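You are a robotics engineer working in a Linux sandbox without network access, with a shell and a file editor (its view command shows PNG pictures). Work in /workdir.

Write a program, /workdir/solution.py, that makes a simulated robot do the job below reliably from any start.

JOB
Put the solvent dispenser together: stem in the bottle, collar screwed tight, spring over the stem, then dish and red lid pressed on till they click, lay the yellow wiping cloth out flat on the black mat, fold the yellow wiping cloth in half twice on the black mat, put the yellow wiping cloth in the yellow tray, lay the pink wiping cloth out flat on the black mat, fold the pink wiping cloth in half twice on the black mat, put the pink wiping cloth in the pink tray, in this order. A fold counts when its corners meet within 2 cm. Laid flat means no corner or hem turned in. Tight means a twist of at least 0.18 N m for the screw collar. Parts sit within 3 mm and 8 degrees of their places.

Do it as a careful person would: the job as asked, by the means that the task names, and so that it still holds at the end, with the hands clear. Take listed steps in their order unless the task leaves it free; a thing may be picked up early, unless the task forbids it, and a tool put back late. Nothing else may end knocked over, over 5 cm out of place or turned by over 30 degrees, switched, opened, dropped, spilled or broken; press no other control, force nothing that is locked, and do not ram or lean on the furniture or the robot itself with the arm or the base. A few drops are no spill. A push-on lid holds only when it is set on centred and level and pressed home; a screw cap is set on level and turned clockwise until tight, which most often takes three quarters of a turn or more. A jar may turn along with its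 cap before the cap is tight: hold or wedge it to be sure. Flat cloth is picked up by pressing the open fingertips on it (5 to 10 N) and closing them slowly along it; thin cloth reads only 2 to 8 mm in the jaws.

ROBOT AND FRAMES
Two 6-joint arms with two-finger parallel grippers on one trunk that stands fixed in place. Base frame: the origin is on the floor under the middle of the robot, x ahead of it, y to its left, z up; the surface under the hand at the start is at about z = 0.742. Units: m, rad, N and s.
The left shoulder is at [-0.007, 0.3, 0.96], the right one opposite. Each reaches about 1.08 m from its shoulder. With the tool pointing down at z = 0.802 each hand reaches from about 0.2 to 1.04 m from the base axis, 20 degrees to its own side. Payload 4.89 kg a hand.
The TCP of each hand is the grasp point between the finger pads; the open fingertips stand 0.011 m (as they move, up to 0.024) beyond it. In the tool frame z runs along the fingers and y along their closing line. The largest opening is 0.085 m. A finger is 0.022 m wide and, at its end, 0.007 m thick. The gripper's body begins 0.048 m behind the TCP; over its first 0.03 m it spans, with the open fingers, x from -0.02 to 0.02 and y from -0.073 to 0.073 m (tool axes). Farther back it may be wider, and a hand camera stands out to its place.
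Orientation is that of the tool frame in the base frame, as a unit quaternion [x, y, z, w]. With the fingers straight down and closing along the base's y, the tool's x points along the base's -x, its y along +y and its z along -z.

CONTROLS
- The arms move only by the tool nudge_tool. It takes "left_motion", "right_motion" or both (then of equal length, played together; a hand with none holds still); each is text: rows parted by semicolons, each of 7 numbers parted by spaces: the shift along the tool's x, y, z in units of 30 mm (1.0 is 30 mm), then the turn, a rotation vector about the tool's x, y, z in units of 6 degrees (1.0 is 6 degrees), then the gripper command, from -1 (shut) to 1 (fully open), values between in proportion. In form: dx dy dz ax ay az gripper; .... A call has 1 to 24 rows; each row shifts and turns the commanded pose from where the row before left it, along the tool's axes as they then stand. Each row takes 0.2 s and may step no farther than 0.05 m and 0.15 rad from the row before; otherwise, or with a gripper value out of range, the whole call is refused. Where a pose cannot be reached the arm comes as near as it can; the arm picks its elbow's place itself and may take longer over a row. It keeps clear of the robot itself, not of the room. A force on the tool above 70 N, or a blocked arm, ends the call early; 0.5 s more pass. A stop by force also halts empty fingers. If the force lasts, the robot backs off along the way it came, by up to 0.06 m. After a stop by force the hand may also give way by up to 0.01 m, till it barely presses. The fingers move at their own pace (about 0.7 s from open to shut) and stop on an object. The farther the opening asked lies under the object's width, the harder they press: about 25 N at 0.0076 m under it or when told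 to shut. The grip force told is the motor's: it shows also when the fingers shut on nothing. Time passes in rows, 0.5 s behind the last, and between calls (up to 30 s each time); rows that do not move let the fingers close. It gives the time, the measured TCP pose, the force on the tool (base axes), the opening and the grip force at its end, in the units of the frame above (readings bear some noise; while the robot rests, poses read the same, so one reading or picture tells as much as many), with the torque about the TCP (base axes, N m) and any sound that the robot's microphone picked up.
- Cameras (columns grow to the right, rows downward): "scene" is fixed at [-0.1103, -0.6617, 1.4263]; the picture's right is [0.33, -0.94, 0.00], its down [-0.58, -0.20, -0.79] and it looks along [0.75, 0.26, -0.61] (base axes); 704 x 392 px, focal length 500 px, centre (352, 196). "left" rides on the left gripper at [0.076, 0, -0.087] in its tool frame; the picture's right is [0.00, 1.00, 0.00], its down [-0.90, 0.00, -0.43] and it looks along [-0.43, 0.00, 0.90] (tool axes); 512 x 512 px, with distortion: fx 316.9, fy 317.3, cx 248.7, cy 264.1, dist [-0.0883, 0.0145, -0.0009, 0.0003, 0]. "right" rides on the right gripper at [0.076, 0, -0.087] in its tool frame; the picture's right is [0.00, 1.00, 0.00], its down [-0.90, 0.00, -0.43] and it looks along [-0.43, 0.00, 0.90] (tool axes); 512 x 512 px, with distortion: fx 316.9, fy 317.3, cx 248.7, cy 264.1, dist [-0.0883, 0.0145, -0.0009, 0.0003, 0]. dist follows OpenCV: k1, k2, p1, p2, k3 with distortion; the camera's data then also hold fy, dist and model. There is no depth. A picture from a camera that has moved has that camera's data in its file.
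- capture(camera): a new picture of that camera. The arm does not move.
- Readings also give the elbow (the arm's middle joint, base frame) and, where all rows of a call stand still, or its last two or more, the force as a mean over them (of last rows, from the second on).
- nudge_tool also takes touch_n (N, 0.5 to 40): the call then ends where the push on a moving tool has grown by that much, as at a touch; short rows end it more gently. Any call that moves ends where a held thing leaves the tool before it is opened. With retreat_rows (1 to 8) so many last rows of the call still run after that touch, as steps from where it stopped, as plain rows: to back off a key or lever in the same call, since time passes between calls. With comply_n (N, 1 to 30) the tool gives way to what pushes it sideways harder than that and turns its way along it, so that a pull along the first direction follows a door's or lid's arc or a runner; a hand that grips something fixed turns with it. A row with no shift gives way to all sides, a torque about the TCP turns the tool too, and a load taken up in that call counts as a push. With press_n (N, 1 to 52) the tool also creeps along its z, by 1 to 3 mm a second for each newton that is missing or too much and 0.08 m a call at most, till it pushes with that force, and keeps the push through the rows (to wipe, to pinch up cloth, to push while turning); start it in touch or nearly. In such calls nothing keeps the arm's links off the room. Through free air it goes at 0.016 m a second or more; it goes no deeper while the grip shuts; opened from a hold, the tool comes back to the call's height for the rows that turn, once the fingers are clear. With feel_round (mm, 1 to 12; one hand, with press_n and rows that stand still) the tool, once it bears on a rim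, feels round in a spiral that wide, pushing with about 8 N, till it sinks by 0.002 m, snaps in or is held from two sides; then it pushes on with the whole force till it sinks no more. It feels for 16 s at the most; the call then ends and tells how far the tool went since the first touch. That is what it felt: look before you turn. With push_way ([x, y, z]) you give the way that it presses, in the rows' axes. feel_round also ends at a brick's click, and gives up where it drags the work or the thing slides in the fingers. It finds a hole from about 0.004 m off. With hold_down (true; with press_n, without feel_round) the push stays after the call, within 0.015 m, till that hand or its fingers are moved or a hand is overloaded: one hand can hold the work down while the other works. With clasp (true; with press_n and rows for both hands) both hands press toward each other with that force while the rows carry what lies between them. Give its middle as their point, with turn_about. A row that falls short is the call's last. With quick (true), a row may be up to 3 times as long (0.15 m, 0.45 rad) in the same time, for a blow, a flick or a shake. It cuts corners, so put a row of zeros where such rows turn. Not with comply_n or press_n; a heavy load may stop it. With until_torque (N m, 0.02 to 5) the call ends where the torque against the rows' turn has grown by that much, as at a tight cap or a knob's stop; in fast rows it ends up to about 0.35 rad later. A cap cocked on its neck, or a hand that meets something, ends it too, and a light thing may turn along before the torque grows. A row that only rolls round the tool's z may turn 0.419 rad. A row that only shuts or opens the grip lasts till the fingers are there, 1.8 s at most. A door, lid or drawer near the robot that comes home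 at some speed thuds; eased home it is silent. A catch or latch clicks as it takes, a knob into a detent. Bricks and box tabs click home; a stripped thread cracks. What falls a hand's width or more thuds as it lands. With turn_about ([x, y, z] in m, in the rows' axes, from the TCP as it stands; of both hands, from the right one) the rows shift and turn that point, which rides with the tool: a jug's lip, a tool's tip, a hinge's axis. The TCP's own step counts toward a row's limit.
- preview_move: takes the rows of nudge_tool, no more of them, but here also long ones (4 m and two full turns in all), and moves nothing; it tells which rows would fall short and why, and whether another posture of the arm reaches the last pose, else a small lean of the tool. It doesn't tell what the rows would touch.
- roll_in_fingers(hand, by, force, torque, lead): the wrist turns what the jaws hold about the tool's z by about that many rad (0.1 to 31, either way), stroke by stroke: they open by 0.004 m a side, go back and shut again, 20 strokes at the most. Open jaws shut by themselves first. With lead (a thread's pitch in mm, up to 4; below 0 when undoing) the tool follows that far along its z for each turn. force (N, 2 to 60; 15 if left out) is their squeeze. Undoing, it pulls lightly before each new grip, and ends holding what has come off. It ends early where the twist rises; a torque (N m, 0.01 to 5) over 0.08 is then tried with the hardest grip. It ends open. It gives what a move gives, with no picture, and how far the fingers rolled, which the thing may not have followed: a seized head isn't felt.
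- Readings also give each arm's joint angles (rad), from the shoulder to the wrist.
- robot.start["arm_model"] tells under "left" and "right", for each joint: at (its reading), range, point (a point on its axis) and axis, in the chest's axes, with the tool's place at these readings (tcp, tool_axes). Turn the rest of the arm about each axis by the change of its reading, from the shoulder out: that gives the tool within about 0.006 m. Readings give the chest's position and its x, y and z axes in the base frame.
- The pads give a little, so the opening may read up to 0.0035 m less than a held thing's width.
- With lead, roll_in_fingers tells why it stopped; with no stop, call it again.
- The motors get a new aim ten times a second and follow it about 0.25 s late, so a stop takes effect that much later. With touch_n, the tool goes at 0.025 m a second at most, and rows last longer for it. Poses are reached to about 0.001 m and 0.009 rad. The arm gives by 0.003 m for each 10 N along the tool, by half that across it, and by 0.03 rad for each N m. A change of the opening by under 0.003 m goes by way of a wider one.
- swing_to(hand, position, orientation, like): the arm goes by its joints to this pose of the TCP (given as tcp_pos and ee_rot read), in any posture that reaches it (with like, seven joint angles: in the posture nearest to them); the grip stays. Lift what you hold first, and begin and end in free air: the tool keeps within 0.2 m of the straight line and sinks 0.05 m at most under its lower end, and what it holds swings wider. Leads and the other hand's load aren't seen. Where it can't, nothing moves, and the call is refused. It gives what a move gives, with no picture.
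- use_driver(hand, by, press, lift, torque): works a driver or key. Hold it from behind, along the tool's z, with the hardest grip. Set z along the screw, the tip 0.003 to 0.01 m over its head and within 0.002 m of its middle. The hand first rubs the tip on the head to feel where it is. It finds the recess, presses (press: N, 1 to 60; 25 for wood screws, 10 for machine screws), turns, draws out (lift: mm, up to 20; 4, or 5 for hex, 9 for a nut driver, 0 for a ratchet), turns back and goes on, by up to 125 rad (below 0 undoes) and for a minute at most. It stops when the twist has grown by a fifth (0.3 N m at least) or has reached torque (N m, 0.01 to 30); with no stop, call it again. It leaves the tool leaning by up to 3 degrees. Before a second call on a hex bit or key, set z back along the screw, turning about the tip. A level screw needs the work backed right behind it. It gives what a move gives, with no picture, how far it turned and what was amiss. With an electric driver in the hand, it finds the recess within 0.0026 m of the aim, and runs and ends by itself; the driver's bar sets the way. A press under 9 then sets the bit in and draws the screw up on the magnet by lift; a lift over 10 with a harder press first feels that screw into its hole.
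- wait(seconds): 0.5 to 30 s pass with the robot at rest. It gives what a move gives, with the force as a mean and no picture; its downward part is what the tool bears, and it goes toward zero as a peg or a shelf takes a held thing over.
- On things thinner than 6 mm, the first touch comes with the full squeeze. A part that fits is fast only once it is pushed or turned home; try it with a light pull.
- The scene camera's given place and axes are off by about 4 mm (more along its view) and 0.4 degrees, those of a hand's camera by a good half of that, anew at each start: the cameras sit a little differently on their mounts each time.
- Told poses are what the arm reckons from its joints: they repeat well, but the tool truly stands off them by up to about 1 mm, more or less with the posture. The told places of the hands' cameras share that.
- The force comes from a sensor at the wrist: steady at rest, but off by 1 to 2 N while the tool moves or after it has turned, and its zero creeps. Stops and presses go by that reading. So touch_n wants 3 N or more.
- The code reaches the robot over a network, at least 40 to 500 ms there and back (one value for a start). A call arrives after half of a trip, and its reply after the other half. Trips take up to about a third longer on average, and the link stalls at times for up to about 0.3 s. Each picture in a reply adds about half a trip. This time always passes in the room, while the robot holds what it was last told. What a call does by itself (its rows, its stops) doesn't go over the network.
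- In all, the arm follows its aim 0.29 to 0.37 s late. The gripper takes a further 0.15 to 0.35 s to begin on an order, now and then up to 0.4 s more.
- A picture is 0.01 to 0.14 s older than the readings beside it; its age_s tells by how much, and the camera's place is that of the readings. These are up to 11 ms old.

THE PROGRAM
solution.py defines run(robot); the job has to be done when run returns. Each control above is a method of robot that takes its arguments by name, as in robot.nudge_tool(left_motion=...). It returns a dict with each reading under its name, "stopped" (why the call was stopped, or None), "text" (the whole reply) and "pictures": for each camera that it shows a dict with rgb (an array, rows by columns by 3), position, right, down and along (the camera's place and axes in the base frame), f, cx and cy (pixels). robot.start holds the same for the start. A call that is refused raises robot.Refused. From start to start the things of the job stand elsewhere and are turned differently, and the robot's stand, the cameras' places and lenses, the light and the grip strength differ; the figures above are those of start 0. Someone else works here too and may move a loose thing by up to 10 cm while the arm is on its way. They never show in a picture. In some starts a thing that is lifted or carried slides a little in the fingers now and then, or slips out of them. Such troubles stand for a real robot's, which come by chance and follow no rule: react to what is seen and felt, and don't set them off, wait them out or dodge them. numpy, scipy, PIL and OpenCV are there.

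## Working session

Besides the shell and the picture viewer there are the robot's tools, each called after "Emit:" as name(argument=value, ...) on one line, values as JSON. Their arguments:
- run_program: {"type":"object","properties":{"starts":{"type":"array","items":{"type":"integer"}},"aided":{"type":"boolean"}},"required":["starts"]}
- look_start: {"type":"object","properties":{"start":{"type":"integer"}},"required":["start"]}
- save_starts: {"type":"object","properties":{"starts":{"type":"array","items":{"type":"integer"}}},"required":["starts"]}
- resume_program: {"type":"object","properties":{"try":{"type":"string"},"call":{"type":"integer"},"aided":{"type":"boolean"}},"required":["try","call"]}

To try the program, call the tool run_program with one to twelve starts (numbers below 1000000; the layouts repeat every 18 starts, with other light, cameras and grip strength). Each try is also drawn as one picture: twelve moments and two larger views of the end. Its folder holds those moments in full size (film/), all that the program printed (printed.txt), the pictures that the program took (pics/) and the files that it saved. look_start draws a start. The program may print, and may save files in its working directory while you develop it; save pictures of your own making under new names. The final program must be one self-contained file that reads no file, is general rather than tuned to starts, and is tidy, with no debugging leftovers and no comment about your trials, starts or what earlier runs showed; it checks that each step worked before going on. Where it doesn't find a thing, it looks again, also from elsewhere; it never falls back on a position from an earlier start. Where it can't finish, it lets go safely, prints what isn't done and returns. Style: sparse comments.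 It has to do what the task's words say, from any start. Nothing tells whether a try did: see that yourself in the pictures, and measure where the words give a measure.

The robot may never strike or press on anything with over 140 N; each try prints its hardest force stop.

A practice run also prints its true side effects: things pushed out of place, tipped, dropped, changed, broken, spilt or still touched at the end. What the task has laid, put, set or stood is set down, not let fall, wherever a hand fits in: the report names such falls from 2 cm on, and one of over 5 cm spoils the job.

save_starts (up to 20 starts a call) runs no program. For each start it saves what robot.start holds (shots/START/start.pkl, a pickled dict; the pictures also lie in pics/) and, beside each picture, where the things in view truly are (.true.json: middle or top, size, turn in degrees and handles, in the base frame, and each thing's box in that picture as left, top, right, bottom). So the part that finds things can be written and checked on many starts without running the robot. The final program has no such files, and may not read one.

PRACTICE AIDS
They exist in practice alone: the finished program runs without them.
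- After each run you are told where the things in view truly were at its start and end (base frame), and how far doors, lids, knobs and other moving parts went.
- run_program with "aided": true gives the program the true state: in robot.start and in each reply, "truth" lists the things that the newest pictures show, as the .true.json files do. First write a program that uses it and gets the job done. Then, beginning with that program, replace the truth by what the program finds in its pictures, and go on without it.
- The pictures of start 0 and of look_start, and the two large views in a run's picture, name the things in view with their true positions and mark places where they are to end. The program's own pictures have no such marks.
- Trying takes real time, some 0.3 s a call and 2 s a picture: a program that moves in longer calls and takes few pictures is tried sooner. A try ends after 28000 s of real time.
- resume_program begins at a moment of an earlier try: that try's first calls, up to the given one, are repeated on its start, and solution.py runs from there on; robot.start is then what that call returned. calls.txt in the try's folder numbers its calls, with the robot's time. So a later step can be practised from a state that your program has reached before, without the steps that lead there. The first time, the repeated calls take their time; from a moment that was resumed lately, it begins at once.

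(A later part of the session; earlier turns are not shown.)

```bash
cd /workdir && cat src/disp.py
```

```text
HOVER_Z = 0.915
SHAFT_Z = 0.863
STEM_GRIP = -0.046
STEM_PITCH = math.radians(60)


def clearance(points, cylinders):
    """The least distance from the points to upright cylinders (centre, radius, top)."""
    c = np.array([(p[0], p[1], r, top) for p, r, top in cylinders])
    side = np.linalg.norm(points[:, None, :2] - c[:, :2], axis=-1) - c[:, 2]
    above = points[:, None, 2] - c[:, 3]
    return float(np.where((side > 0) & (above > 0), np.hypot(side, above), np.maximum(side, above)).min())


class Dispenser:
    """Puts the dispenser together with the right hand."""

    def __init__(self, rig, mat):
        self.rig, self.mat = rig, mat
        self.neck = self.post = None
        self.top = NECK_Z
        self.loose = ["stem", "collar", "spring", "dish", "lid"]
        self.fitted = []
        self.places = {}
        self.tip_way = self.width = 0.0
        self.soft = []

    def go(self, *marks, **options):
        return self.rig.move("right", *marks, **options)

    def travel(self, p, R, opening=None):
        """Rises clear of the bottle and goes to a pose above the table."""
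        now, held = self.rig.pose("right")
        clear = max(HOVER_Z, self.top + 0.05)
        marks = [self.rig.leaning("right", at(now, clear), held, self.rig.gap("right"))] if now[2] < clear - 0.01 else []
        return self.go(*marks, self.rig.leaning("right", p, R) + (() if opening is None else (opening,)))

    def floor(self, p):
        return MAT_Z if np.abs(p - self.mat)[:2].max() < MAT_SIDE / 2 + 0.01 else TABLE_Z

    def towers(self, margin=0.0):
        out = []
        if self.neck is not None:
            out += [(self.neck, 0.028 + margin, 0.815), (self.neck, (0.015 if self.top == NECK_Z else 0.022) + margin, self.top)]
        if self.post is not None:
            out.append((self.post, 0.015 + margin, POST_Z))
        return out

    def obstacles(self, but):
        out = self.towers() + [(p, 0.004, 0.775) for p in self.soft]
        for name, p in self.places.items():
            if name == "stem" and but != name:
                out += [(p + heading(self.tip_way) * s, 0.008, 0.765) for s in np.linspace(-0.055, 0.055, 8)]
            elif name != but:
                out.append((p, PARTS[name][0], TABLE_Z + PARTS[name][1]))
        return out

    def spot(self, view, name, near, half):
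        """Notes where the picture shows the part, if it does."""
        if name == "stem":
            p, way, score = find_stem(view, near, half, self.towers(0.003))
            if score > 0.42:
                self.places[name], self.tip_way = p, way
            return score > 0.42
        p, score = find_part(view, name, near, half, self.towers(0.003))
        if score > 0.52:
            self.places[name] = p
        return score > 0.52

    def survey(self, wanted):
        """Looks over the table from one place after another till the wanted things are found."""
        middle = self.mat + vec(0.2, 0.05, 0)
        for dx, dy, z, yaw in ((0.19, 0.0, 1.06, 0), (0.25, 0.16, 1.02, 0), (0.29, -0.08, 1.0, 0), (0.0, 0.05, 1.06, 0),
                               (0.3, 0.05, 1.0, 1.5), (0.3, 0.1, 1.0, -1.5), (0.05, -0.12, 1.0, 0), (0.05, 0.25, 1.0, 0)):
            self.travel(at(self.mat + vec(dx, dy, 0), z), down(yaw), GAP_MAX)
            view = self.rig.look("right")
            if self.rig.wall == math.inf:
                self.rig.wall = find_wall(view, self.mat) or math.inf
                log("wall", self.rig.wall - self.mat[0])  #D
            if self.neck is None:
                p, score = find_bottle(view, middle, 0.25)
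                self.neck = at(p, NECK_Z) if score > 0.55 else None
            if self.post is None:
                p, score = find_post(view, middle, 0.25)
                self.post = p if score > 0.8 else None
            for name in self.loose:
                if name not in self.places:
                    self.spot(view, name, middle, 0.33)
            if self.neck is not None and self.post is not None and self.rig.wall < math.inf and all(name in self.places for name in wanted):
                return
        if self.neck is None or any(name not in self.places for name in wanted):
            raise Trouble("not all parts of the dispenser were found")

    def calibrate(self):
        """Sees the neck from three sides, which also tells how the camera sits on its mount."""
        for _ in range(3):
            seen, effects = [], []
            for yaw, beyond in ((-1.5, 0.0), (0.0, 0.0), (1.5, 0.0), (1.5, 0.075)):
                self.travel(at(self.neck + heading(yaw) * beyond, 0.925), down(yaw), GAP_MAX)
                view = self.rig.look("right")
                p, score = find_bottle(view, self.neck, 0.12)
                p, fit = edge_fit(view, at(p, NECK_Z), [(-view.shades.light, 0.011, NECK_Z, 0, 0.3)], 0.005)
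                if score > 0.4 and fit > 0.7:
                    ray = p - view.pos
                    seen.append(p[:2])
                    effects.append(np.c_[np.eye(2), np.c_[np.eye(2), -ray[:2] / ray[2]] @ self.rig.pose("right")[1]])
                    self.neck = p
            if len(seen) == 4:
                x = np.linalg.lstsq(np.vstack(effects), np.concatenate(seen), rcond=None)[0]
                log("calib", x, np.vstack(effects) @ x - np.concatenate(seen))  #D
                if np.abs(np.vstack(effects) @ x - np.concatenate(seen)).max() < 0.001 and norm(x[2:]) < 0.012:
                    self.neck = at(x, NECK_Z)
                    self.rig.bias["right"] += x[2:]
                    return
            self.neck = None
            self.survey(())
        raise Trouble("the bottle's neck was not found")

    def grasps(self, name):
        """Ways to take a part: (cost, TCP, orientation, opening, width)."""
        p = self.places[name]
        floor = self.floor(p)
        if name != "stem":
            width = 2 * PARTS[name][0]
            for yaw in np.radians(np.arange(-165, 166, 15)):
                for pitch in np.radians((0, 6, -6, 12, -12, 18, -18)):
                    R = down(yaw, pitch)
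                    tip = at(p, floor + (0.005 if name == "dish" else 0.003) + 0.011 * abs(math.sin(pitch)))
                    tip += at(R[:, 2], 0) * 0.007
                    yield 0.1 * abs(yaw) + 3 * abs(pitch), tip - R[:, 2] * tip_length(width), R, width + 0.016, width
            return
        axis = heading(self.tip_way) * math.cos(STEM_SLOPE) - UP * math.sin(STEM_SLOPE)
        middle = at(p, floor + 0.011)
        R = down(wrap(self.tip_way + math.pi), STEM_PITCH + STEM_SLOPE - math.pi / 2)
        yield 0.0, middle + axis * STEM_GRIP - R[:, 2] * (tip_length(0.012) - 0.007), R, 0.036, 0.012
        for yaw in (wrap(self.tip_way), wrap(self.tip_way + math.pi)):
            for pitch in np.radians((0, 10, -10, 20, -20)):
                for roll in np.radians((0, 8, -8, 16, -16)):
                    R = down(yaw, pitch, roll)
                    for along, width in ((-0.044, 0.012), (-0.012, 0.021)):
                        cost = 0.6 + 0.1 * abs(yaw) + abs(pitch) + 2 * abs(roll) + 0.2 * (width > 0.02)
                        yield cost, middle + axis * along - R[:, 2] * (tip_length(width) - 0.006), R, width + 0.02, width

    def choose(self, name):
        obstacles = self.obstacles(name)
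        ranked = []
        for cost, p, R, opening, width in self.grasps(name):
            room = clearance(p + hand_points(opening) @ R.T, obstacles)
            if abs(angles(R)[0]) < 2.95:
                ranked.append((cost + 150 * max(0.0, 0.01 - room) + 400 * max(0.0, 0.002 - room), p, R, opening, width))
        for grasp in sorted(ranked, key=lambda g: g[0]):
            if all(self.rig.reaches("right", grasp[1] + UP * dz, grasp[2], grasp[3]) for dz in (0, 0.03)):
                return grasp[1:]
        raise Trouble("the %s lies out of reach" % name)

    def examine(self, name):
        """Looks at the part from above its noted place; true if it still lies there."""
        before = self.places.pop(name)
        view = self.rig.look("right")
        if not self.spot(view, name, before, 0.03) and not self.spot(view, name, before, 0.13):
            return False
        if name != "stem":
            self.places[name], fit = refine_part(view, name, self.places[name], self.floor(self.places[name]))
            if fit < 0.35:
                del self.places[name]
                return False
        plan = Plan(view, self.places[name], 0.1, 0.76, 0.008)
        cloth = (plan.of(view.shades.pink) > 0.7) & plan.seen & ~plan.behind(self.towers(0.004))
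        self.soft = list(plan.P[cloth])
        return norm((self.places[name] - before)[:2]) < 0.025

    def pick(self, name):
        """Takes the part; returns the pose in which it was gripped."""
        rig = self.rig
        for _ in range(8):
            if name not in self.places:
                self.survey([name])
            p, R, opening, width = self.choose(name)
            self.travel(at(self.places[name], HOVER_Z - 0.02), down(angles(R)[0]), GAP_MAX)
            if not self.examine(name):
                continue
            p, R, opening, width = self.choose(name)
            self.go(rig.leaning("right", at(p, HOVER_Z - 0.02), R, opening) + (opening,), (p + UP * 0.03, R))
            if not self.go((p, R), step=0.01, touch_n=8) and abs(rig.grip("right", 0) - width + 0.001) < 0.003:
                tell(rig, "picked " + name)  #D
                self.width = rig.gap("right")
                return rig.pose("right")
            tell(rig, "missed " + name)  #D
            rig.grip("right", opening)
            self.go((p + UP * 0.03, R))
        raise Trouble("the %s could not be picked up" % name)

    def lift(self, p, R):
        return self.go((p + UP * 0.03, R), self.rig.leaning("right", at(p, max(HOVER_Z, self.top + 0.05)), R, 0.05))

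    def holds(self):
        return abs(self.rig.gap("right") - self.width) < 0.003

    def relay_stem(self, p, R):
        """Lays the stem on a free part of the mat, its tip toward the robot's side."""
        centre = self.places.pop("stem")
        others = self.obstacles("stem")
        spots = [self.mat + vec(dx, dy, 0) for dx in (-0.08, -0.02) for dy in (0, -0.07, 0.07)]
        spot = max(spots, key=lambda s: min(0.1, clearance(s[None], others)))
        yaw = angles(R)[0]
        spins = [wrap(way - self.tip_way) for way in np.radians(np.arange(100, 261, 10))]
        spin = min(spins, key=lambda a: abs(yaw + a) + 0.3 * abs(a))
        Z = turn(UP * spin)
        goal = at(spot + Z @ (p - centre), p[2] + MAT_Z - self.floor(centre))
        if self.lift(p, R) or self.go((at(goal, HOVER_Z), Z @ R), (goal + UP * 0.012, Z @ R)):
            return self.lost("stem")
        self.go((goal - UP * 0.001, Z @ R), step=0.005, touch_n=4)
        self.rig.grip("right", 0.04)
        self.places["stem"], self.tip_way = spot, wrap(self.tip_way + spin)

    def aim(self, R):
        """Measures where the bottle stands now, by what is on top of it."""
        for attempt in range(5):
            z = max(0.935, self.top + 0.07) + 0.04 * (attempt % 2)
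            if self.travel(at(self.neck + vec(0.035, 0, 0), z), R):
                continue
            view = self.rig.look("right")
            keep(self.rig, "aim")  #D
            p, fit = edge_fit(view, self.neck, top_edges(view, self.fitted), 0.008)
            log("aim", self.fitted[-1:], p, fit)  #D
            if fit > 0.45 and norm(p - self.neck) < 0.007:
                self.neck = p
                return view
            self.neck = p if fit > 0.45 else at(find_white(view, self.neck, 0.13)[0], NECK_Z)
        raise Trouble("the bottle was not found again")

    def done(self, name, top):
        self.fitted.append(name)
        self.loose.remove(name)
        self.places.pop(name, None)
        self.top = top

    def lost(self, name):
        log("LOST", name)  #D
        self.places.pop(name, None)
        self.rig.grip("right", GAP_MAX)

    def put_stem(self):
        rig = self.rig
        for _ in range(7):
            p, R = self.pick("stem")
            if abs(angles(R)[1] + math.pi / 2 - STEM_PITCH - STEM_SLOPE) > 0.015:
                self.relay_stem(p, R)
                continue
            rig.look("right")  #D
            keep(rig, "gripstem")  #D
            inhand(rig, "stem")  #D
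            if not self.lift(p, R) and self.insert_stem():
                return self.done("stem", SHAFT_Z)
            self.lost("stem")
        raise Trouble("the stem could not be put in the bottle")

    def insert_stem(self):
        rig = self.rig
        upright = down(0.0, STEM_PITCH)
        for _ in range(3):
            self.aim(down(0.0))
            seat = self.neck + UP * (-0.026 - STEM_GRIP) - upright[:, 2] * (tip_length(0.012) - 0.007)
            self.go((seat + UP * 0.115, down(0.0, 0.4)), (seat + UP * 0.105, upright))
            if not self.holds():
                return False
            rig.look("right")  #D
            keep(rig, "overstem")  #D
            inhand(rig, "stem")  #D
            touched = self.go((seat - UP * 0.003, upright), step=0.008, touch_n=5)
            tell(rig, "stem in")  #D
            log("seat", seat)  #D
            if touched and rig.pose("right")[0][2] < seat[2] + 0.025:
                rig.grip("right", 0.045)
                self.go((seat + UP * 0.02 - upright[:, 2] * 0.03, upright), (seat + UP * 0.08 - upright[:, 2] * 0.04, upright))
                return True
            self.go((seat + UP * 0.11, upright))
        raise Trouble("the stem does not go into the bottle")

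    def bring(self, name, meets, rests):
        """Takes a round part and lowers it over the bottle, from where its foot meets it to where it rests."""
        rig = self.rig
        for _ in range(4):
            p, R = self.pick(name)
            centre = self.places.pop(name)
            rig.look("right")  #D
            keep(rig, "grip" + name)  #D
            inhand(rig, name)  #D
            offset = turn(UP * -angles(R)[0]) @ (p - at(centre, self.floor(centre))) * vec(1, 0, 1)
            if self.lift(p, R):
                self.lost(name)
                continue
            R = down(0.0, angles(R)[1])
            for _ in range(3):
                if self.holds():
                    self.aim(R)
                    inhand(rig, name)  #D
                if not self.holds():
                    break
                if self.lower(R, offset, meets, rests):
                    return
            else:
                raise Trouble("the %s does not go on" % name)
            self.lost(name)
        raise Trouble("the %s slips out of the fingers" % name)

    def lower(self, R, offset, meets, rests):
        rig = self.rig
        snaps = rig.snaps

        def height():
            return rig.pose("right")[0][2] - offset[2] - rests

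        self.go((at(self.neck, 0.895) + offset, R), (at(self.neck, meets + 0.005) + offset, R), step=0.025)
        for force, options in ((8, {}), (8, {}), (10, {"feel_round": 3})):
            if not self.holds():
                return False
            touched = self.go((at(self.neck, rests - 0.011) + offset, R), step=0.004, touch_n=5)
            tell(rig, "sink %.4f" % height())  #D
            if not touched and rig.snaps == snaps:
                break
            if height() > 0.002:
                rig.press("right", force, **options)
                tell(rig, "feel %.4f" % height())  #D
                rig.ease("right")
            if height() < 0.002 or rig.snaps > snaps:
                return self.holds()
        self.go((at(rig.pose("right")[0], 0.9 + offset[2]), R))
        return False

    def tighten(self):
        """Turns the collar while pressing the bottle on the table, so that it does not turn along."""
        rig = self.rig
        force, stroke = 8, 1.35
        for _ in range(7):
            rig.grip("right", 0.054)
            axis = at(self.neck, 0.85)
            yaw, idle = angles(rig.pose("right")[1])[0], rig.twist("right")
            start = 2.7 if yaw < 1 else -1.0
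            self.go((axis + UP * 0.006, down(yaw)), (axis + UP * 0.006, down(start)))
            self.go((axis, down(start)))
            idle = np.polyfit((yaw, start), (idle, rig.twist("right")), 1)
            if abs(rig.grip("right", 0) - 2 * PARTS["collar"][0]) > 0.004:
                break
            rig.press("right", force)
            tell(rig, "press")  #D
            yaw, twist = start, 0.0
            while yaw - stroke > -2.75 and twist < 0.24:
                rig.roll("right", stroke, force)
                p, R = rig.pose("right")
                yaw = angles(R)[0]
                tell(rig, "turn %.2f" % (rig.twist("right") - np.polyval(idle, yaw)))  #D
                # Lower than this, the fingertips would rub on the bottle's shoulder.
                if p[2] < 0.841:
                    break
                twist = rig.twist("right") - np.polyval(idle, yaw)
                if twist > 0.1:
                    force, stroke = min(max(force + 4, 16), 28), 0.6
            self.neck = at(rig.pose("right")[0], NECK_Z)
            rig.ease("right")
            if twist >= 0.24:
                return
        raise Trouble("the collar could not be screwed tight")

    def push_home(self, name, rests, snaps):
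        """Presses on the top with the shut fingertips till it has clicked or stands at its height."""
        rig = self.rig
        z = rests + tip_length(0)
        for _ in range(2):
            self.aim(down())
            if rig.snaps > snaps:
                return
            self.go((at(self.neck, z + 0.03), down(), 0), (at(self.neck, z + 0.015), down()), step=0.01)
            if self.go((at(self.neck, z - 0.003), down()), step=0.005, touch_n=4):
                tell(rig, "touch")  #D
                for force in (15, 28, 40):
                    if rig.snaps == snaps:
                        rig.press("right", force, rows=5)
                        tell(rig, "push %.4f" % (rig.pose("right")[0][2] - z))  #D
            rig.ease("right")
            self.go((at(self.neck, z + 0.04), down()))
            rig.grip("right", GAP_MAX)
        if rig.snaps == snaps:
            raise Trouble("the %s did not click" % name)

    def assemble(self):
        rig = self.rig
        self.survey(self.loose)
        self.calibrate()
        self.put_stem()
        self.bring("collar", 0.847, 0.8255)
        self.tighten()
        rig.grip("right", 0.06)
        self.done("collar", SHAFT_Z)
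        things(rig, "bottle", "collar")  #D
        self.bring("spring", 0.863, 0.838)
        rig.grip("right", 0.04)
        self.done("spring", SHAFT_Z)
        for name, meets, rests, top in (("dish", 0.863, 0.8575, 0.8763), ("lid", 0.876, 0.866, 0.88)):
            snaps = rig.snaps
            self.bring(name, meets, rests)
            rig.grip("right", 2 * PARTS[name][0] + 0.018)
            self.done(name, top)
            self.push_home(name, top, snaps)
            things(rig, "bottle", name)  #D


def find_the_mat(rig):
    for x, y, z in ((0.52, -0.41, 1.17), (0.6, -0.3, 1.2), (0.6, -0.5, 1.2)):
        rig.play({"left": [(vec(0.36, 0.25, 1.05), down())], "right": [(vec(x, y, z), down(0, -0.2), GAP_MAX)]})
        mat = find_mat(rig.look("right"))
        if mat is not None:
            return mat
    raise Trouble("the black mat was not found")
```

```bash
cd /workdir && cat src/cloth.py
```

```text
TIP = tip_length(0)
SIDE_PITCH = math.radians(68)
SIDE_YAW = {"left": -1.35, "right": 1.2}
HOOK = vec(0.53, -0.04, 0)
HANG_Z = 0.915
AHEAD = vec(1, 0, 0)
LEFT = vec(0, 1, 0)
STILL = np.zeros(3)
HALF = CLOTH_SIDE / 2
SCOOP_ROLL = 0.25
PARK = {"left": (vec(0.45, 0.15, 1.0), down(-1.1, 0.3), GAP_MAX), "right": (vec(0.5, -0.7, 1.05), down(), GAP_MAX)}


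class Cloth:
    """Lays one cloth out, folds it and puts it in its tray."""

    def __init__(self, rig, mat, colour, obstacles):
        self.rig, self.mat, self.colour, self.obstacles = rig, mat, colour, obstacles
        self.tray = None
        self.picks = 0

    def tip(self, hand):
        p, R = self.rig.pose(hand)
        return p + R[:, 2] * TIP

    def holds(self, hand):
        return self.rig.opening[hand] == 0 and self.rig.gap(hand) > 0.0005

    def reach(self, hand, tip, R, square=False, then=STILL):
        """The pose that puts the shut fingertips at tip, leant outward as far as needed; square keeps both level."""
        out = tip - self.rig.kin[hand].point[0]
        for angle in np.radians(np.arange(0, 60, 3)):
            leant = lean(R, R[:, 0] * (R[:, 0] @ out) if square else out, angle)
            p = tip - leant[:, 2] * TIP
            if self.rig.reaches(hand, p, leant) and (then is STILL or self.rig.reaches(hand, p + then, leant)):
                return p, leant
        raise Trouble("a place is out of reach")

    def carry(self, paths, **options):
        """Moves hands that hold the cloth."""
        rig = self.rig
        holding = [h for h in paths if rig.opening[h] == 0]
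        if rig.play(paths, **options) or rig.short or not all(self.holds(h) for h in holding):
            raise Trouble("the %s cloth was not carried to its place" % self.colour)

    def look(self, centre, z):
        rig = self.rig
        eye = rig.leaning("right", at(centre + AHEAD * 0.065, z), down(0, -0.15))
        rig.play({"left": [(PARK["left"][0] + LEFT * max(0.0, centre[1] + 0.25),) + PARK["left"][1:]], "right": [eye + (GAP_MAX,)]})
        return rig.look("right")

    def locate_tray(self):
        spots = [self.mat + vec(dx, dy, 0) for dx, dy in ((0.05, -0.29), (0.18, -0.29), (-0.08, -0.29), (0.05, -0.15), (0.05, 0.3))]
        for spot, z in ([(self.tray.middle, 0.99)] if self.tray else []) + [(spot, 1.14) for spot in spots]:
            tray = find_tray(self.look(spot, z), self.colour, spot)
            if tray and z < 1.1 and norm(tray.middle - spot) < 0.03:
                self.tray = tray
                keep(self.rig, "tray")  #D
                return
            if tray:
                self.tray = find_tray(self.look(tray.middle, 0.99), self.colour, tray.middle) or tray
                return
        if self.tray is None:
            raise Trouble("the %s tray was not found" % self.colour)

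    def locate(self, *spots):
        """The cloth's outline, looked for at the spots and then all over the table."""
        spots += tuple(self.mat + vec(dx, dy, 0) for dx, dy in ((0, 0), (0.06, 0.3), (0.22, 0.25), (0.05, -0.25), (0.25, -0.1), (-0.05, 0.5)))
        for spot in spots:
            outline = find_cloth(self.look(spot, 1.12), self.colour, spot, self.tray)
            if outline and (not outline.whole or norm(outline.middle - spot) > 0.15):
                outline = find_cloth(self.look(outline.middle, 1.12), self.colour, outline.middle, self.tray)
            if outline:
                return outline
        return None

    def set_on(self, spots, opening):
        """Sets each hand's fingertips down at its (spot, orientation, shift to come)."""
        rig = self.rig
        low = {}
        for hand, (spot, R, shift) in spots.items():
            p, R = self.reach(hand, at(spot, MAT_Z), R, opening > 0, shift)
            low[hand] = p + UP * (0.001 + 0.011 * abs(R[2, 0])) + R[:, 2] * (TIP - tip_length(opening)), R
        if rig.play({h: [(p + UP * 0.09, R, opening), (p + UP * 0.025, R)] for h, (p, R) in low.items()}) or rig.short:
            raise Trouble("the %s cloth was not reached" % self.colour)
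        rig.play({h: [pose] for h, pose in low.items()}, step=0.01, touch_n=8)

    def rise(self, hands, *heights):
        rig = self.rig
        rig.play({h: [self.reach(h, self.tip(h) + UP * up, rig.pose(h)[1]) for up in heights] for h in hands})

    def pinch(self, spots, opening):
        """Pinches the cloth up at each hand's (spot, orientation, drift while closing); true if all hold it."""
        rig = self.rig
        self.set_on(spots, opening)
        poses = {h: rig.pose(h) + (spots[h][2],) for h in spots}
        rig.play({h: [(p + drift * k, R, opening * (1 - k)) for k in (0, 0, 0.2, 0.4, 0.6, 0.8, 1, 1, 1)]
                  for h, (p, R, drift) in poses.items()}, press_n=7)
        log("closed", opening, [rig.gap(h) for h in spots], rig.now["time_s"])  #D
        self.rise(spots, 0.012)
        log("pinched", [rig.gap(h) for h in spots])  #D
        if all(rig.gap(hand) > 0.0012 for hand in spots):
            return True
        self.let_go({h: -s[2] for h, s in spots.items()}, opening)
        return False

    def wipe(self, spots, force=4):
        """Draws the cloth along under each hand's shut fingertips: (spot, orientation, shift)."""
        rig = self.rig
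        self.set_on(spots, 0)
        poses = {h: rig.pose(h) + (spots[h][2],) for h in spots}
        rig.play({h: [(p, R), (p, R), (p + shift, R)] for h, (p, R, shift) in poses.items()}, step=0.008, press_n=force)
        self.rise(spots, 0.02, 0.16)

    def let_go(self, shifts, opening, **options):
        rig = self.rig
        poses = {h: rig.pose(h) + (shift,) for h, shift in shifts.items()}
        rig.play({h: [(p + shift * k, R, opening * min(k, 1)) for k in (0.2, 0.4, 0.6, 0.8, 1, 1.15)]
                  for h, (p, R, shift) in poses.items()}, **options)
        self.rise(shifts, 0.03, 0.15)

    def set_down(self):
        """Lays the cloth on the mat if a hand still holds it, and clears the hands."""
        rig = self.rig
        holders = [h for h in HANDS if self.holds(h)][-1:]
        for hand in HANDS:
            if hand not in holders:
                rig.grip(hand, max(rig.opening[hand], 0.04))
                self.rise([hand], max(0.005, 0.95 - self.tip(hand)[2]))
                rig.move(hand, PARK[hand])
        for hand in holders:
            end = self.mat + vec(-0.08, 0.09, 0)
            R = down(-1.1 if hand == "left" else 0.0)
            self.rise([hand], max(0.005, 1.08 - self.tip(hand)[2]))
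            rig.move(hand, *[self.reach(hand, end + AHEAD * back + UP * up, R) for back, up in ((0.12, 0.35), (0.06, 0.15), (0, 0.018))])
            self.let_go({hand: STILL}, 0.05)

    def station(self, hand, away=0.21, z=0.96):
        return at(HOOK - heading(SIDE_YAW[hand]) * away, z), down(SIDE_YAW[hand], SIDE_PITCH), GAP_MAX

    def scan(self, taker, holder):
        """Turns the hanging cloth before the taker's camera."""
        rig = self.rig
        z = rig.pose(holder)[0][2]
        for _ in range(4):
            self.carry({holder: [(at(HOOK, z), down(-1.2))], taker: [self.station(taker)]})
            view = rig.look(taker)
            mask, low = hanging_mask(view, self.colour, HOOK)
            if mask is not None and (abs(low[2] - HANG_Z) < 0.02 or z in (1.06, 1.31)):
                break
            z = float(np.clip(z - 0.1 if mask is None else z + HANG_Z - low[2], 1.06, 1.31))
        else:
            raise Trouble("the hanging cloth is not seen")
        sights = [(view, mask, -1.2)]
        for yaw in (-0.4, 0.4, 1.2):
            self.carry({holder: [(at(HOOK, z), down(yaw))] * 2}, swing=0.14)
            view = rig.look(taker)
            sights.append((view, hanging_mask(view, self.colour, HOOK)[0], yaw))
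        hull = Hull(HOOK, [s for s in sights if s[1] is not None], low[2])
        if hull.low is None:
            raise Trouble("the hanging cloth is not seen")
        log("scan", taker, "len", self.tip(holder)[2] - hull.low, rig.now["time_s"])  #D
        return hull

    def take(self, taker, holder, hull, up, misses):
        """Grips the hanging cloth at its hem, that far over its lowest corner; after misses, deeper and at a slant."""
        rig = self.rig
        way = heading(SIDE_YAW[taker])
        ends = hull.ends(hull.low + max(up, 0.025))
        lowest = np.mean(hull.ends(hull.low), 0)

        def yaw_for(near, far):
            return wrap(bearing(way) - bearing(far - near))

        def cost(pair):
            awkward = abs(yaw_for(*pair) - 0.25 * SIDE_YAW[holder])
            return awkward + 99 * (awkward > 2.4) + 100 * norm(pair[0] - lowest) * (up < 0.03)

        near, far = min((ends, ends[::-1]), key=cost)
        yaw = yaw_for(near, far)
        yaw -= math.copysign(0.7, yaw) * (misses == 2)
        aim, depth = (near, 0.024) if up > 0.03 else (lowest, 0.017)
        R = down(SIDE_YAW[taker], SIDE_PITCH)
        goal = at(HOOK + turn(UP * yaw) @ aim, hull.low + up + 0.003 * misses) + way * (depth + 0.011 * misses) - R[:, 2] * TIP
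        lowest = at(HOOK + turn(UP * yaw) @ lowest, hull.low)
        self.carry({holder: [(rig.pose(holder)[0], down(yaw))] * 4, taker: [(goal - way * 0.1, R, min(GAP_MAX, (0.06 if up > 0.03 else 0.045) + 0.02 * misses))] * 4})
        view = rig.look(taker)
        seen = hanging_mask(view, self.colour, lowest)[1]
        if seen is not None and norm(seen - lowest) < 0.06:
            goal = goal + (seen - lowest) * (1 if up < 0.03 else UP)
        flip(rig, self.colour, view, "pre", view.project(goal + R[:, 2] * TIP))  #D
        rig.move(taker, (goal - way * 0.08, R), (goal, R), step=0.03)
        gap = rig.grip(taker, 0)
        log("took", taker, up, gap, rig.now["time_s"])  #D
        if gap < 0.0008:
            rig.move(taker, (goal - way * 0.12, R, GAP_MAX))
        return gap >= 0.0008

    def level(self, middle, Rl, Rr, slack):
        """Brings both hands, which hold the cloth, side by side."""
        left, right = self.tip("left"), self.tip("right")
        span = norm(left - right) - slack
        paths = {h: [] for h in HANDS}
        for t in (0.3, 0.65, 1):
            centre = (left + right) / 2 * (1 - t) + middle * t
            side = unit(unit(left - right) * (1 - t) + LEFT * t) * span / 2
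            for h, R, k in zip(HANDS, (Rl, Rr), (1, -1)):
                paths[h].append(self.reach(h, centre + side * k, down(*(angles(self.rig.pose(h)[1]) * (1 - t) + angles(R) * t))))
        self.carry(paths)

    def hand_over(self, taker, holder):
        rig = self.rig
        self.level(at(HOOK, 1.15), down(-1.1, 0.6), down(1.1, 0.6), 0.015)
        rig.grip(holder, GAP_MAX)
        p, R = rig.pose(holder)
        rig.move(holder, (p - R[:, 2] * 0.06, R))
        self.carry({holder: [self.station(holder, 0.25, 1.0)], taker: [(at(HOOK, 1.27), down(-1.2))]})

    def stretch(self, most):
        """Draws the hands apart till the cloth is taut; returns their distance."""
        rig = self.rig
        way = self.tip("left") - self.tip("right")
        shift = unit(way) * max(most - norm(way), 0.002) / 2
        (pl, Rl), (pr, Rr) = rig.pose("left"), rig.pose("right")
        taut = rig.play({"left": [(pl + shift, Rl)], "right": [(pr - shift, Rr)]}, step=0.003, touch_n=3)
        log("stretch", norm(way), norm(self.tip("left") - self.tip("right")), bool(taut), [rig.gap(h) for h in HANDS])  #D
        return norm(self.tip("left") - self.tip("right")) - 0.006 * bool(taut)

    def spread(self, ends, way, depth, drag, last):
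        """Lays down what hangs that deep from the hands, drawing them along way to their (tip, orientation) in ends."""
        run = depth + drag
        path = [(-way * back, up) for back, up in ((run, depth + 0.035), (run - 0.02, depth), (run - depth * 0.55, depth * 0.45))]
        self.carry({h: [self.reach(h, at(tip + shift, MAT_Z + up), R) for shift, up in path + last[h]]
                    for h, (tip, R) in ends.items()}, step=0.035)

    def pick_up(self, outline):
        """Lifts the cloth by a corner of its outline, another one each time, or else out of the tray."""
        grips = []
        for _, p, into, angle in sorted(outline.corners(), key=lambda k: k[3]) if outline else ():
            spot, R = p + into * 0.04, down(wrap(2 * bearing(into)) / 2)
            room = clearance(at(spot, MAT_Z + TIP) + hand_points(0.05) @ R.T, self.obstacles + self.tray.rim())
            if room > 0.01 and outline.inset(spot) > 0.008 and spot[0] > self.mat[0] - HALF - 0.035:
                grips.append((spot, R))
        grips = grips or [(outline.middle, down()) if outline else (self.tray.middle, down(self.tray.skew))]
        spot, R = grips[-(self.picks // 2 + 1) % len(grips) if self.picks % 2 else self.picks // 2 % len(grips)]
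        self.picks += 1
        draw(self.rig, self.colour, outline, "heap", [spot])  #D
        if not self.pinch({"right": (spot, R, STILL)}, 0.05):
            return False
        yaw = angles(R)[0]
        above = at((spot + self.mat + vec(-0.1, 0.15, 0)) / 2, 1.17)
        self.carry({"right": [self.reach("right", at(spot, 0.92), R), self.reach("right", above, down(yaw / 2 - 0.6)), (at(HOOK, 1.2), down(-1.2))]})
        return True

    def untangle(self):
        """Passes the hanging cloth from corner to corner, then lays it down doubled, with one hem lying free."""
        holder, taker = "right", "left"
        passes = misses = 0
        while misses < 4:
            hull = self.scan(taker, holder)
            last = holder == "left" and (self.tip(holder)[2] - hull.low > 0.255 or passes > 2)
            if not self.take(taker, holder, hull, 0.07 if last else 0.014, misses):
                misses += 1
            elif last:
                break
            else:
                self.hand_over(taker, holder)
                holder, taker, passes, misses = taker, holder, passes + 1, 0
        else:
            raise Trouble("no corner of the %s cloth was caught" % self.colour)
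        Rl, Rr = down(-1.1, 0.55), down(1.1, 0.55)
        self.level(at(self.mat + vec(-0.1, 0.1, 0), 1.08), Rl, Rr, -0.01)
        side = LEFT * self.stretch(0.35) / 2
        end = self.mat + vec(0.08, 0.05, 0)
        last = {h: [(-AHEAD * 0.035, 0.03), (STILL, 0.012)] for h in HANDS}
        self.spread({"left": (end + side, Rl), "right": (end - side, Rr)}, AHEAD, 0.22, 0.025, last)
        self.let_go({"left": LEFT * 0.02, "right": -LEFT * 0.02}, 0.05)

    def relay(self, left, right):
        """Takes the near corners, lets the cloth hang from them and lays it on the mat."""
        along = unit(at(right - left, 0))
        into = np.cross(UP, along)
        opening = 0.032
        spots = {h: (corner + into * (0.006 + opening / 2) + along * k * 0.014, down(bearing(along * k)), into * opening / 2)
                 for h, corner, k in (("left", left, 1), ("right", right, -1))}
        if not self.pinch(spots, opening):
            return False
        Rl, Rr = down(-math.pi / 2), down(math.pi / 2)
        self.level(at(self.mat + vec(0.0, 0.03, 0), 1.04), Rl, Rr, 0.0)
        side = LEFT * self.stretch(norm(self.tip("left") - self.tip("right")) + 0.05) / 2
        inset = 0.006 + opening
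        end = self.mat + AHEAD * (inset - HALF - 0.022)
        last = {h: [(AHEAD * 0.002, 0.025), (AHEAD * 0.014, 0.004)] for h in HANDS}
        self.spread({"left": (end + side, Rl), "right": (end - side, Rr)}, -AHEAD, CLOTH_SIDE - inset - 0.005, 0.025, last)
        self.let_go({h: -AHEAD * 0.034 for h in HANDS}, opening, press_n=3)
        return True

    def unroll(self, outline):
        """Draws the cloth away by its far corners, which unrolls the near hem."""
        nl, nr, fr, fl = outline.box()
        across, ahead = unit(fl - fr), unit(fl - nl)
        spots = {}
        for h, corner, k in (("left", fl, 1), ("right", fr, -1)):
            shift = AHEAD * np.clip(self.mat[0] + 0.165 - corner[0], 0.01, 0.075)
            spots[h] = corner - across * k * 0.03 - ahead * 0.022, down(-0.6 * k), shift
        log("unroll", [s[2][0] for s in spots.values()])  #D
        self.wipe(spots)

    def rub_out(self, outline, corner):
        """Presses on a corner whose tip is caught underneath, and rolls the cloth off it."""
        into = unit(outline.middle - corner)
        spot = corner + into * (outline.outset(corner) + 0.012)
        log("rub", outline.outset(corner), self.rig.now["time_s"])  #D
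        self.wipe({"right": (spot, down(wrap(2 * bearing(into)) / 2), into * 0.045)}, 7)

    def on_mat(self, outline):
        return outline.whole and np.abs(outline.points - self.mat)[:, :2].max() < MAT_SIDE / 2 + 0.004

    def lay_flat(self, outline, relays):
        last = None
        for _ in range(30):
            draw(self.rig, self.colour, outline, "lay")  #D
            self.rig.check_time()
            spread = outline.area / CLOTH_SIDE ** 2 if outline else 0
            nicked = [tip for tip in outline.tips() if outline.outset(tip) > 0.0083] if spread > 0.9 else []
            if spread > 0.9 and outline.misfit(CLOTH_SIDE, CLOTH_SIDE) < 0.0135 and not nicked and self.on_mat(outline):
                return outline
            hems = outline.hems() if spread > 0.44 and norm((outline.middle - self.mat)[:2]) < 0.15 else []
            log("hems", [round(float(h[0]), 1) for h in hems], "spread", spread, self.rig.now["time_s"])  #D
            caught = [tip for tip in nicked if tip[0] > outline.middle[0]]
            log("nicks", [round(1000 * outline.outset(tip)) for tip in outline.tips()] if spread > 0.9 else "")  #D
            if last == "relay" and spread > 0.8:
                self.unroll(outline)
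                last = "unroll"
            elif last == "unroll" and caught and relays < 4:
                self.rub_out(outline, max(caught, key=outline.outset))
                last = "rub"
            elif hems and hems[0][0] < 6 and relays < (4 if spread > 0.8 else 2):
                relays += 1
                last = "relay" if self.relay(*hems[0][1:]) else None
            else:
                relays, last = 0, None
                if self.pick_up(outline):
                    self.untangle()
            outline = self.locate()
        raise Trouble("the %s cloth could not be laid flat" % self.colour)

    def folded(self, centre, width, slack):
        """The outline of the cloth, which has to lie folded to that width."""
        outline = find_cloth(self.look(centre, 1.04 if width > HALF else 0.98), self.colour, centre, self.tray)
        draw(self.rig, self.colour, outline, "fold%d" % (1 + (width == HALF)))  #D
        if outline is None or outline.fold_misfit(width, HALF) > slack or not self.on_mat(outline):
            raise Trouble("the corners of the %s cloth do not meet" % self.colour)
        return outline

    def fold_across(self, outline):
        """Lifts the cloth by its middle line, so that it hangs doubled, and lays it down that way."""
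        nl, nr, fr, fl = outline.quad()
        left, right = (nl + fl) / 2, (nr + fr) / 2
        across = unit(left - right)
        if not self.pinch({"left": (left - across * 0.025, down(bearing(-across)), STILL),
                           "right": (right + across * 0.025, down(bearing(across)), STILL)}, 0.04):
            raise Trouble("the %s cloth was not pinched up" % self.colour)
        side = LEFT * (norm(self.tip("left") - self.tip("right")) + 0.003) / 2
        Rl, Rr = down(-math.pi / 2), down(math.pi / 2)
        self.level(at((left + right) / 2, MAT_Z + 0.165), Rl, Rr, -0.003)
        scene(self.rig, self.colour, "hang")  #D
        end = self.mat + vec(-0.1, 0.015, 0)
        last = {h: [(AHEAD * 0.035, 0.03), (STILL, 0.008)] for h in HANDS}
        self.spread({"left": (end + side, Rl), "right": (end - side, Rr)}, -AHEAD, 0.118, 0.075, last)
        self.let_go({h: -AHEAD * 0.026 for h in HANDS}, 0.03)
        return self.folded(end + AHEAD * 0.05, CLOTH_SIDE, 0.013)

    def scoop(self, outline, travel, lift, force, least):
        """Pushes the right edge up against a finger that stands by lift over the mat; true if the jaws then hold that much."""
        rig = self.rig
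        nl, nr, fr, fl = outline.box()
        edge, into = (nr + fr) / 2, unit(nl + fl - nr - fr)

        def pose(k, z):
            opening = travel * (1 - k)
            roll = min(SCOOP_ROLL, lift / (opening + 0.007))
            R = lean(down(bearing(into) - math.pi / 2), into, roll)
            pad = at(edge + into * (travel * k - 0.006), z + 0.007 * math.sin(roll))
            return pad + R[:, 1] * opening / 2 - R[:, 2] * tip_length(opening), R, opening

        p, R, _ = pose(0, MAT_Z)
        rig.move("right", (p + UP * 0.07, R, travel), (p + UP * 0.015, R))
        rig.move("right", (p - UP * 0.004, R), step=0.005, touch_n=5)
        z = MAT_Z + rig.pose("right")[0][2] - p[2]
        for shares in ((0, 0, 0), (0.17, 0.33, 0.5), (0.67, 0.83, 1, 1, 1)):
            rig.move("right", *[pose(k, z) for k in shares], press_n=force)
            z += rig.pose("right")[0][2] - pose(shares[-1], z)[0][2]
        log("scooped", travel, rig.gap("right"), z - MAT_Z, rig.now["time_s"])  #D
        if rig.gap("right") > least:
            return True
        rig.move("right", *[pose(k, z) for k in (0.8, 0.6, 0.4, 0.2, 0, 0)], press_n=3)
        self.rise(["right"], 0.03, 0.12)
        return False

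    def turn_over(self, outline, travel):
        """Takes the scooped edge over to the left one; if the lower layer stays behind, lays it back instead."""
        rig = self.rig
        nl, nr, fr, fl = outline.box()
        middle, way = (nl + nr + fr + fl) / 4, unit(nl + fl - nr - fr)
        radius = norm(nl - nr) / 2 - travel + 0.006

        def arc(*steps):
            for k in np.array(steps) / 18:
                R = lean(down(bearing(way) - math.pi / 2), way, SCOOP_ROLL - 0.55 * k)
                tip = middle - way * (radius + 0.001 * k) * math.cos(k * math.pi) + UP * (0.8 * radius * math.sin(k * math.pi) + 0.004 + 0.011 * k)
                yield tip - R[:, 2] * TIP, R

        self.carry({"right": list(arc(1, 2, 4, 6, 8))})
        view = rig.look("right")
        keep(rig, "mid")  #D
        corner = [[fr + way * a + unit(nr - fr) * b for a in np.linspace(0.015, 0.05, 8)] for b in np.linspace(0, 0.03, 7)]
        behind = view.sample(getattr(view.shades, self.colour), corner).mean() > 0.2
        log("behind", behind)  #D
        if behind:
            self.carry({"right": list(arc(6, 4, 2, 1))})
            R = rig.pose("right")[1]
            self.carry({"right": [((nr + fr) / 2 - way * 0.002 + UP * 0.006 - R[:, 2] * TIP, R)]}, step=0.015)
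            self.let_go({"right": -way * 0.016}, 0.03)
            return False
        self.carry({"right": list(arc(10, 12, 14, 16, 17, 18))})
        p, R = rig.pose("right")
        drift = (way + UP * 2 * abs(R[2, 1])) * 0.015
        rig.move("right", *[(p + drift * k, R, 0.03 * k) for k in (0.25, 0.5, 0.75, 1, 1)])
        rig.move("right", (p + drift + way * 0.045, R), (p + drift + way * 0.05 + UP * 0.08, R), step=0.012)
        self.rise(["right"], 0.06)
        return True

    def fold_along(self, outline):
        """Folds the right half onto the left one."""
        for travel in (0.045, 0.05, 0.047, 0.052):
            if self.scoop(outline, travel, 0.0025, 16, 0.001) and self.turn_over(outline, travel):
                self.locate_tray()
                outline = self.folded(outline.middle + LEFT * HALF / 2, HALF, 0.016)
                peek(self, outline.box()[3], "mat")  #D
                return outline
            outline = self.folded(outline.middle, CLOTH_SIDE, 0.014)
        raise Trouble("the edge of the %s cloth was not caught" % self.colour)

    def stow(self, outline):
        """Draws the folded cloth by its last fold over the rim into the tray."""
        rig = self.rig
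        for travel in (0.035, 0.04, 0.045):
            if self.scoop(outline, travel, 0.015, 8, 0.0022):
                break
            outline = self.folded(outline.middle, HALF, 0.018)
        else:
            raise Trouble("the folded %s cloth was not caught" % self.colour)
        tip, way = at(self.tip("right"), MAT_Z), heading(self.tray.skew - math.pi / 2)
        end = self.tray.middle + way * (HALF / 2 - travel + 0.009)
        gate = self.tray.middle - way * (TRAY_SIDE / 2 + 0.03)
        yaw = angles(rig.pose("right")[1])[0]
        tail, last = tip + heading(yaw + math.pi / 2) * 0.08, tip
        path = [(tip + UP * 0.015, yaw)]
        curve = [tip * (1 - t) ** 2 + (gate - way * 0.09) * 2 * t * (1 - t) + gate * t * t for t in np.linspace(0.1, 1, 10)]
        for k, p in enumerate(curve + [gate + way * 0.03, gate + way * 0.06]):
            tail = p + unit(tail - p) * 0.08
            path.append((at(p, MAT_Z + min(0.07, 0.04 + 0.02 * k)), bearing(p - tail) + math.pi / 2))
        path += [(end - way * 0.04 + UP * 0.05, self.tray.skew), (end + way * 0.004 + UP * 0.03, self.tray.skew), (end + UP * 0.012, self.tray.skew)]
        self.carry({"right": [self.reach("right", p, down(yaw)) for p, yaw in path]}, step=0.025)
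        self.let_go({"right": way * 0.014}, 0.03)
        peek_tray(self, "end")  #D
        peek(self, self.tray.middle + turn(UP * self.tray.skew) @ vec(0.07, 0.07, 0), "tray")  #D

    def put_away(self):
        for attempt in range(8):
            try:
                self.locate_tray()
                outline = self.locate(self.mat + vec(0.06, 0.3, 0)) if attempt == 0 else self.locate()
                return self.stow(self.fold_along(self.fold_across(self.lay_flat(outline, 2 * (attempt > 0)))))
            except Trouble as trouble:
                log("TROUBLE", trouble, self.rig.now["time_s"])  #D
                why = trouble
                self.set_down()
                self.rig.check_time()
        raise why
```

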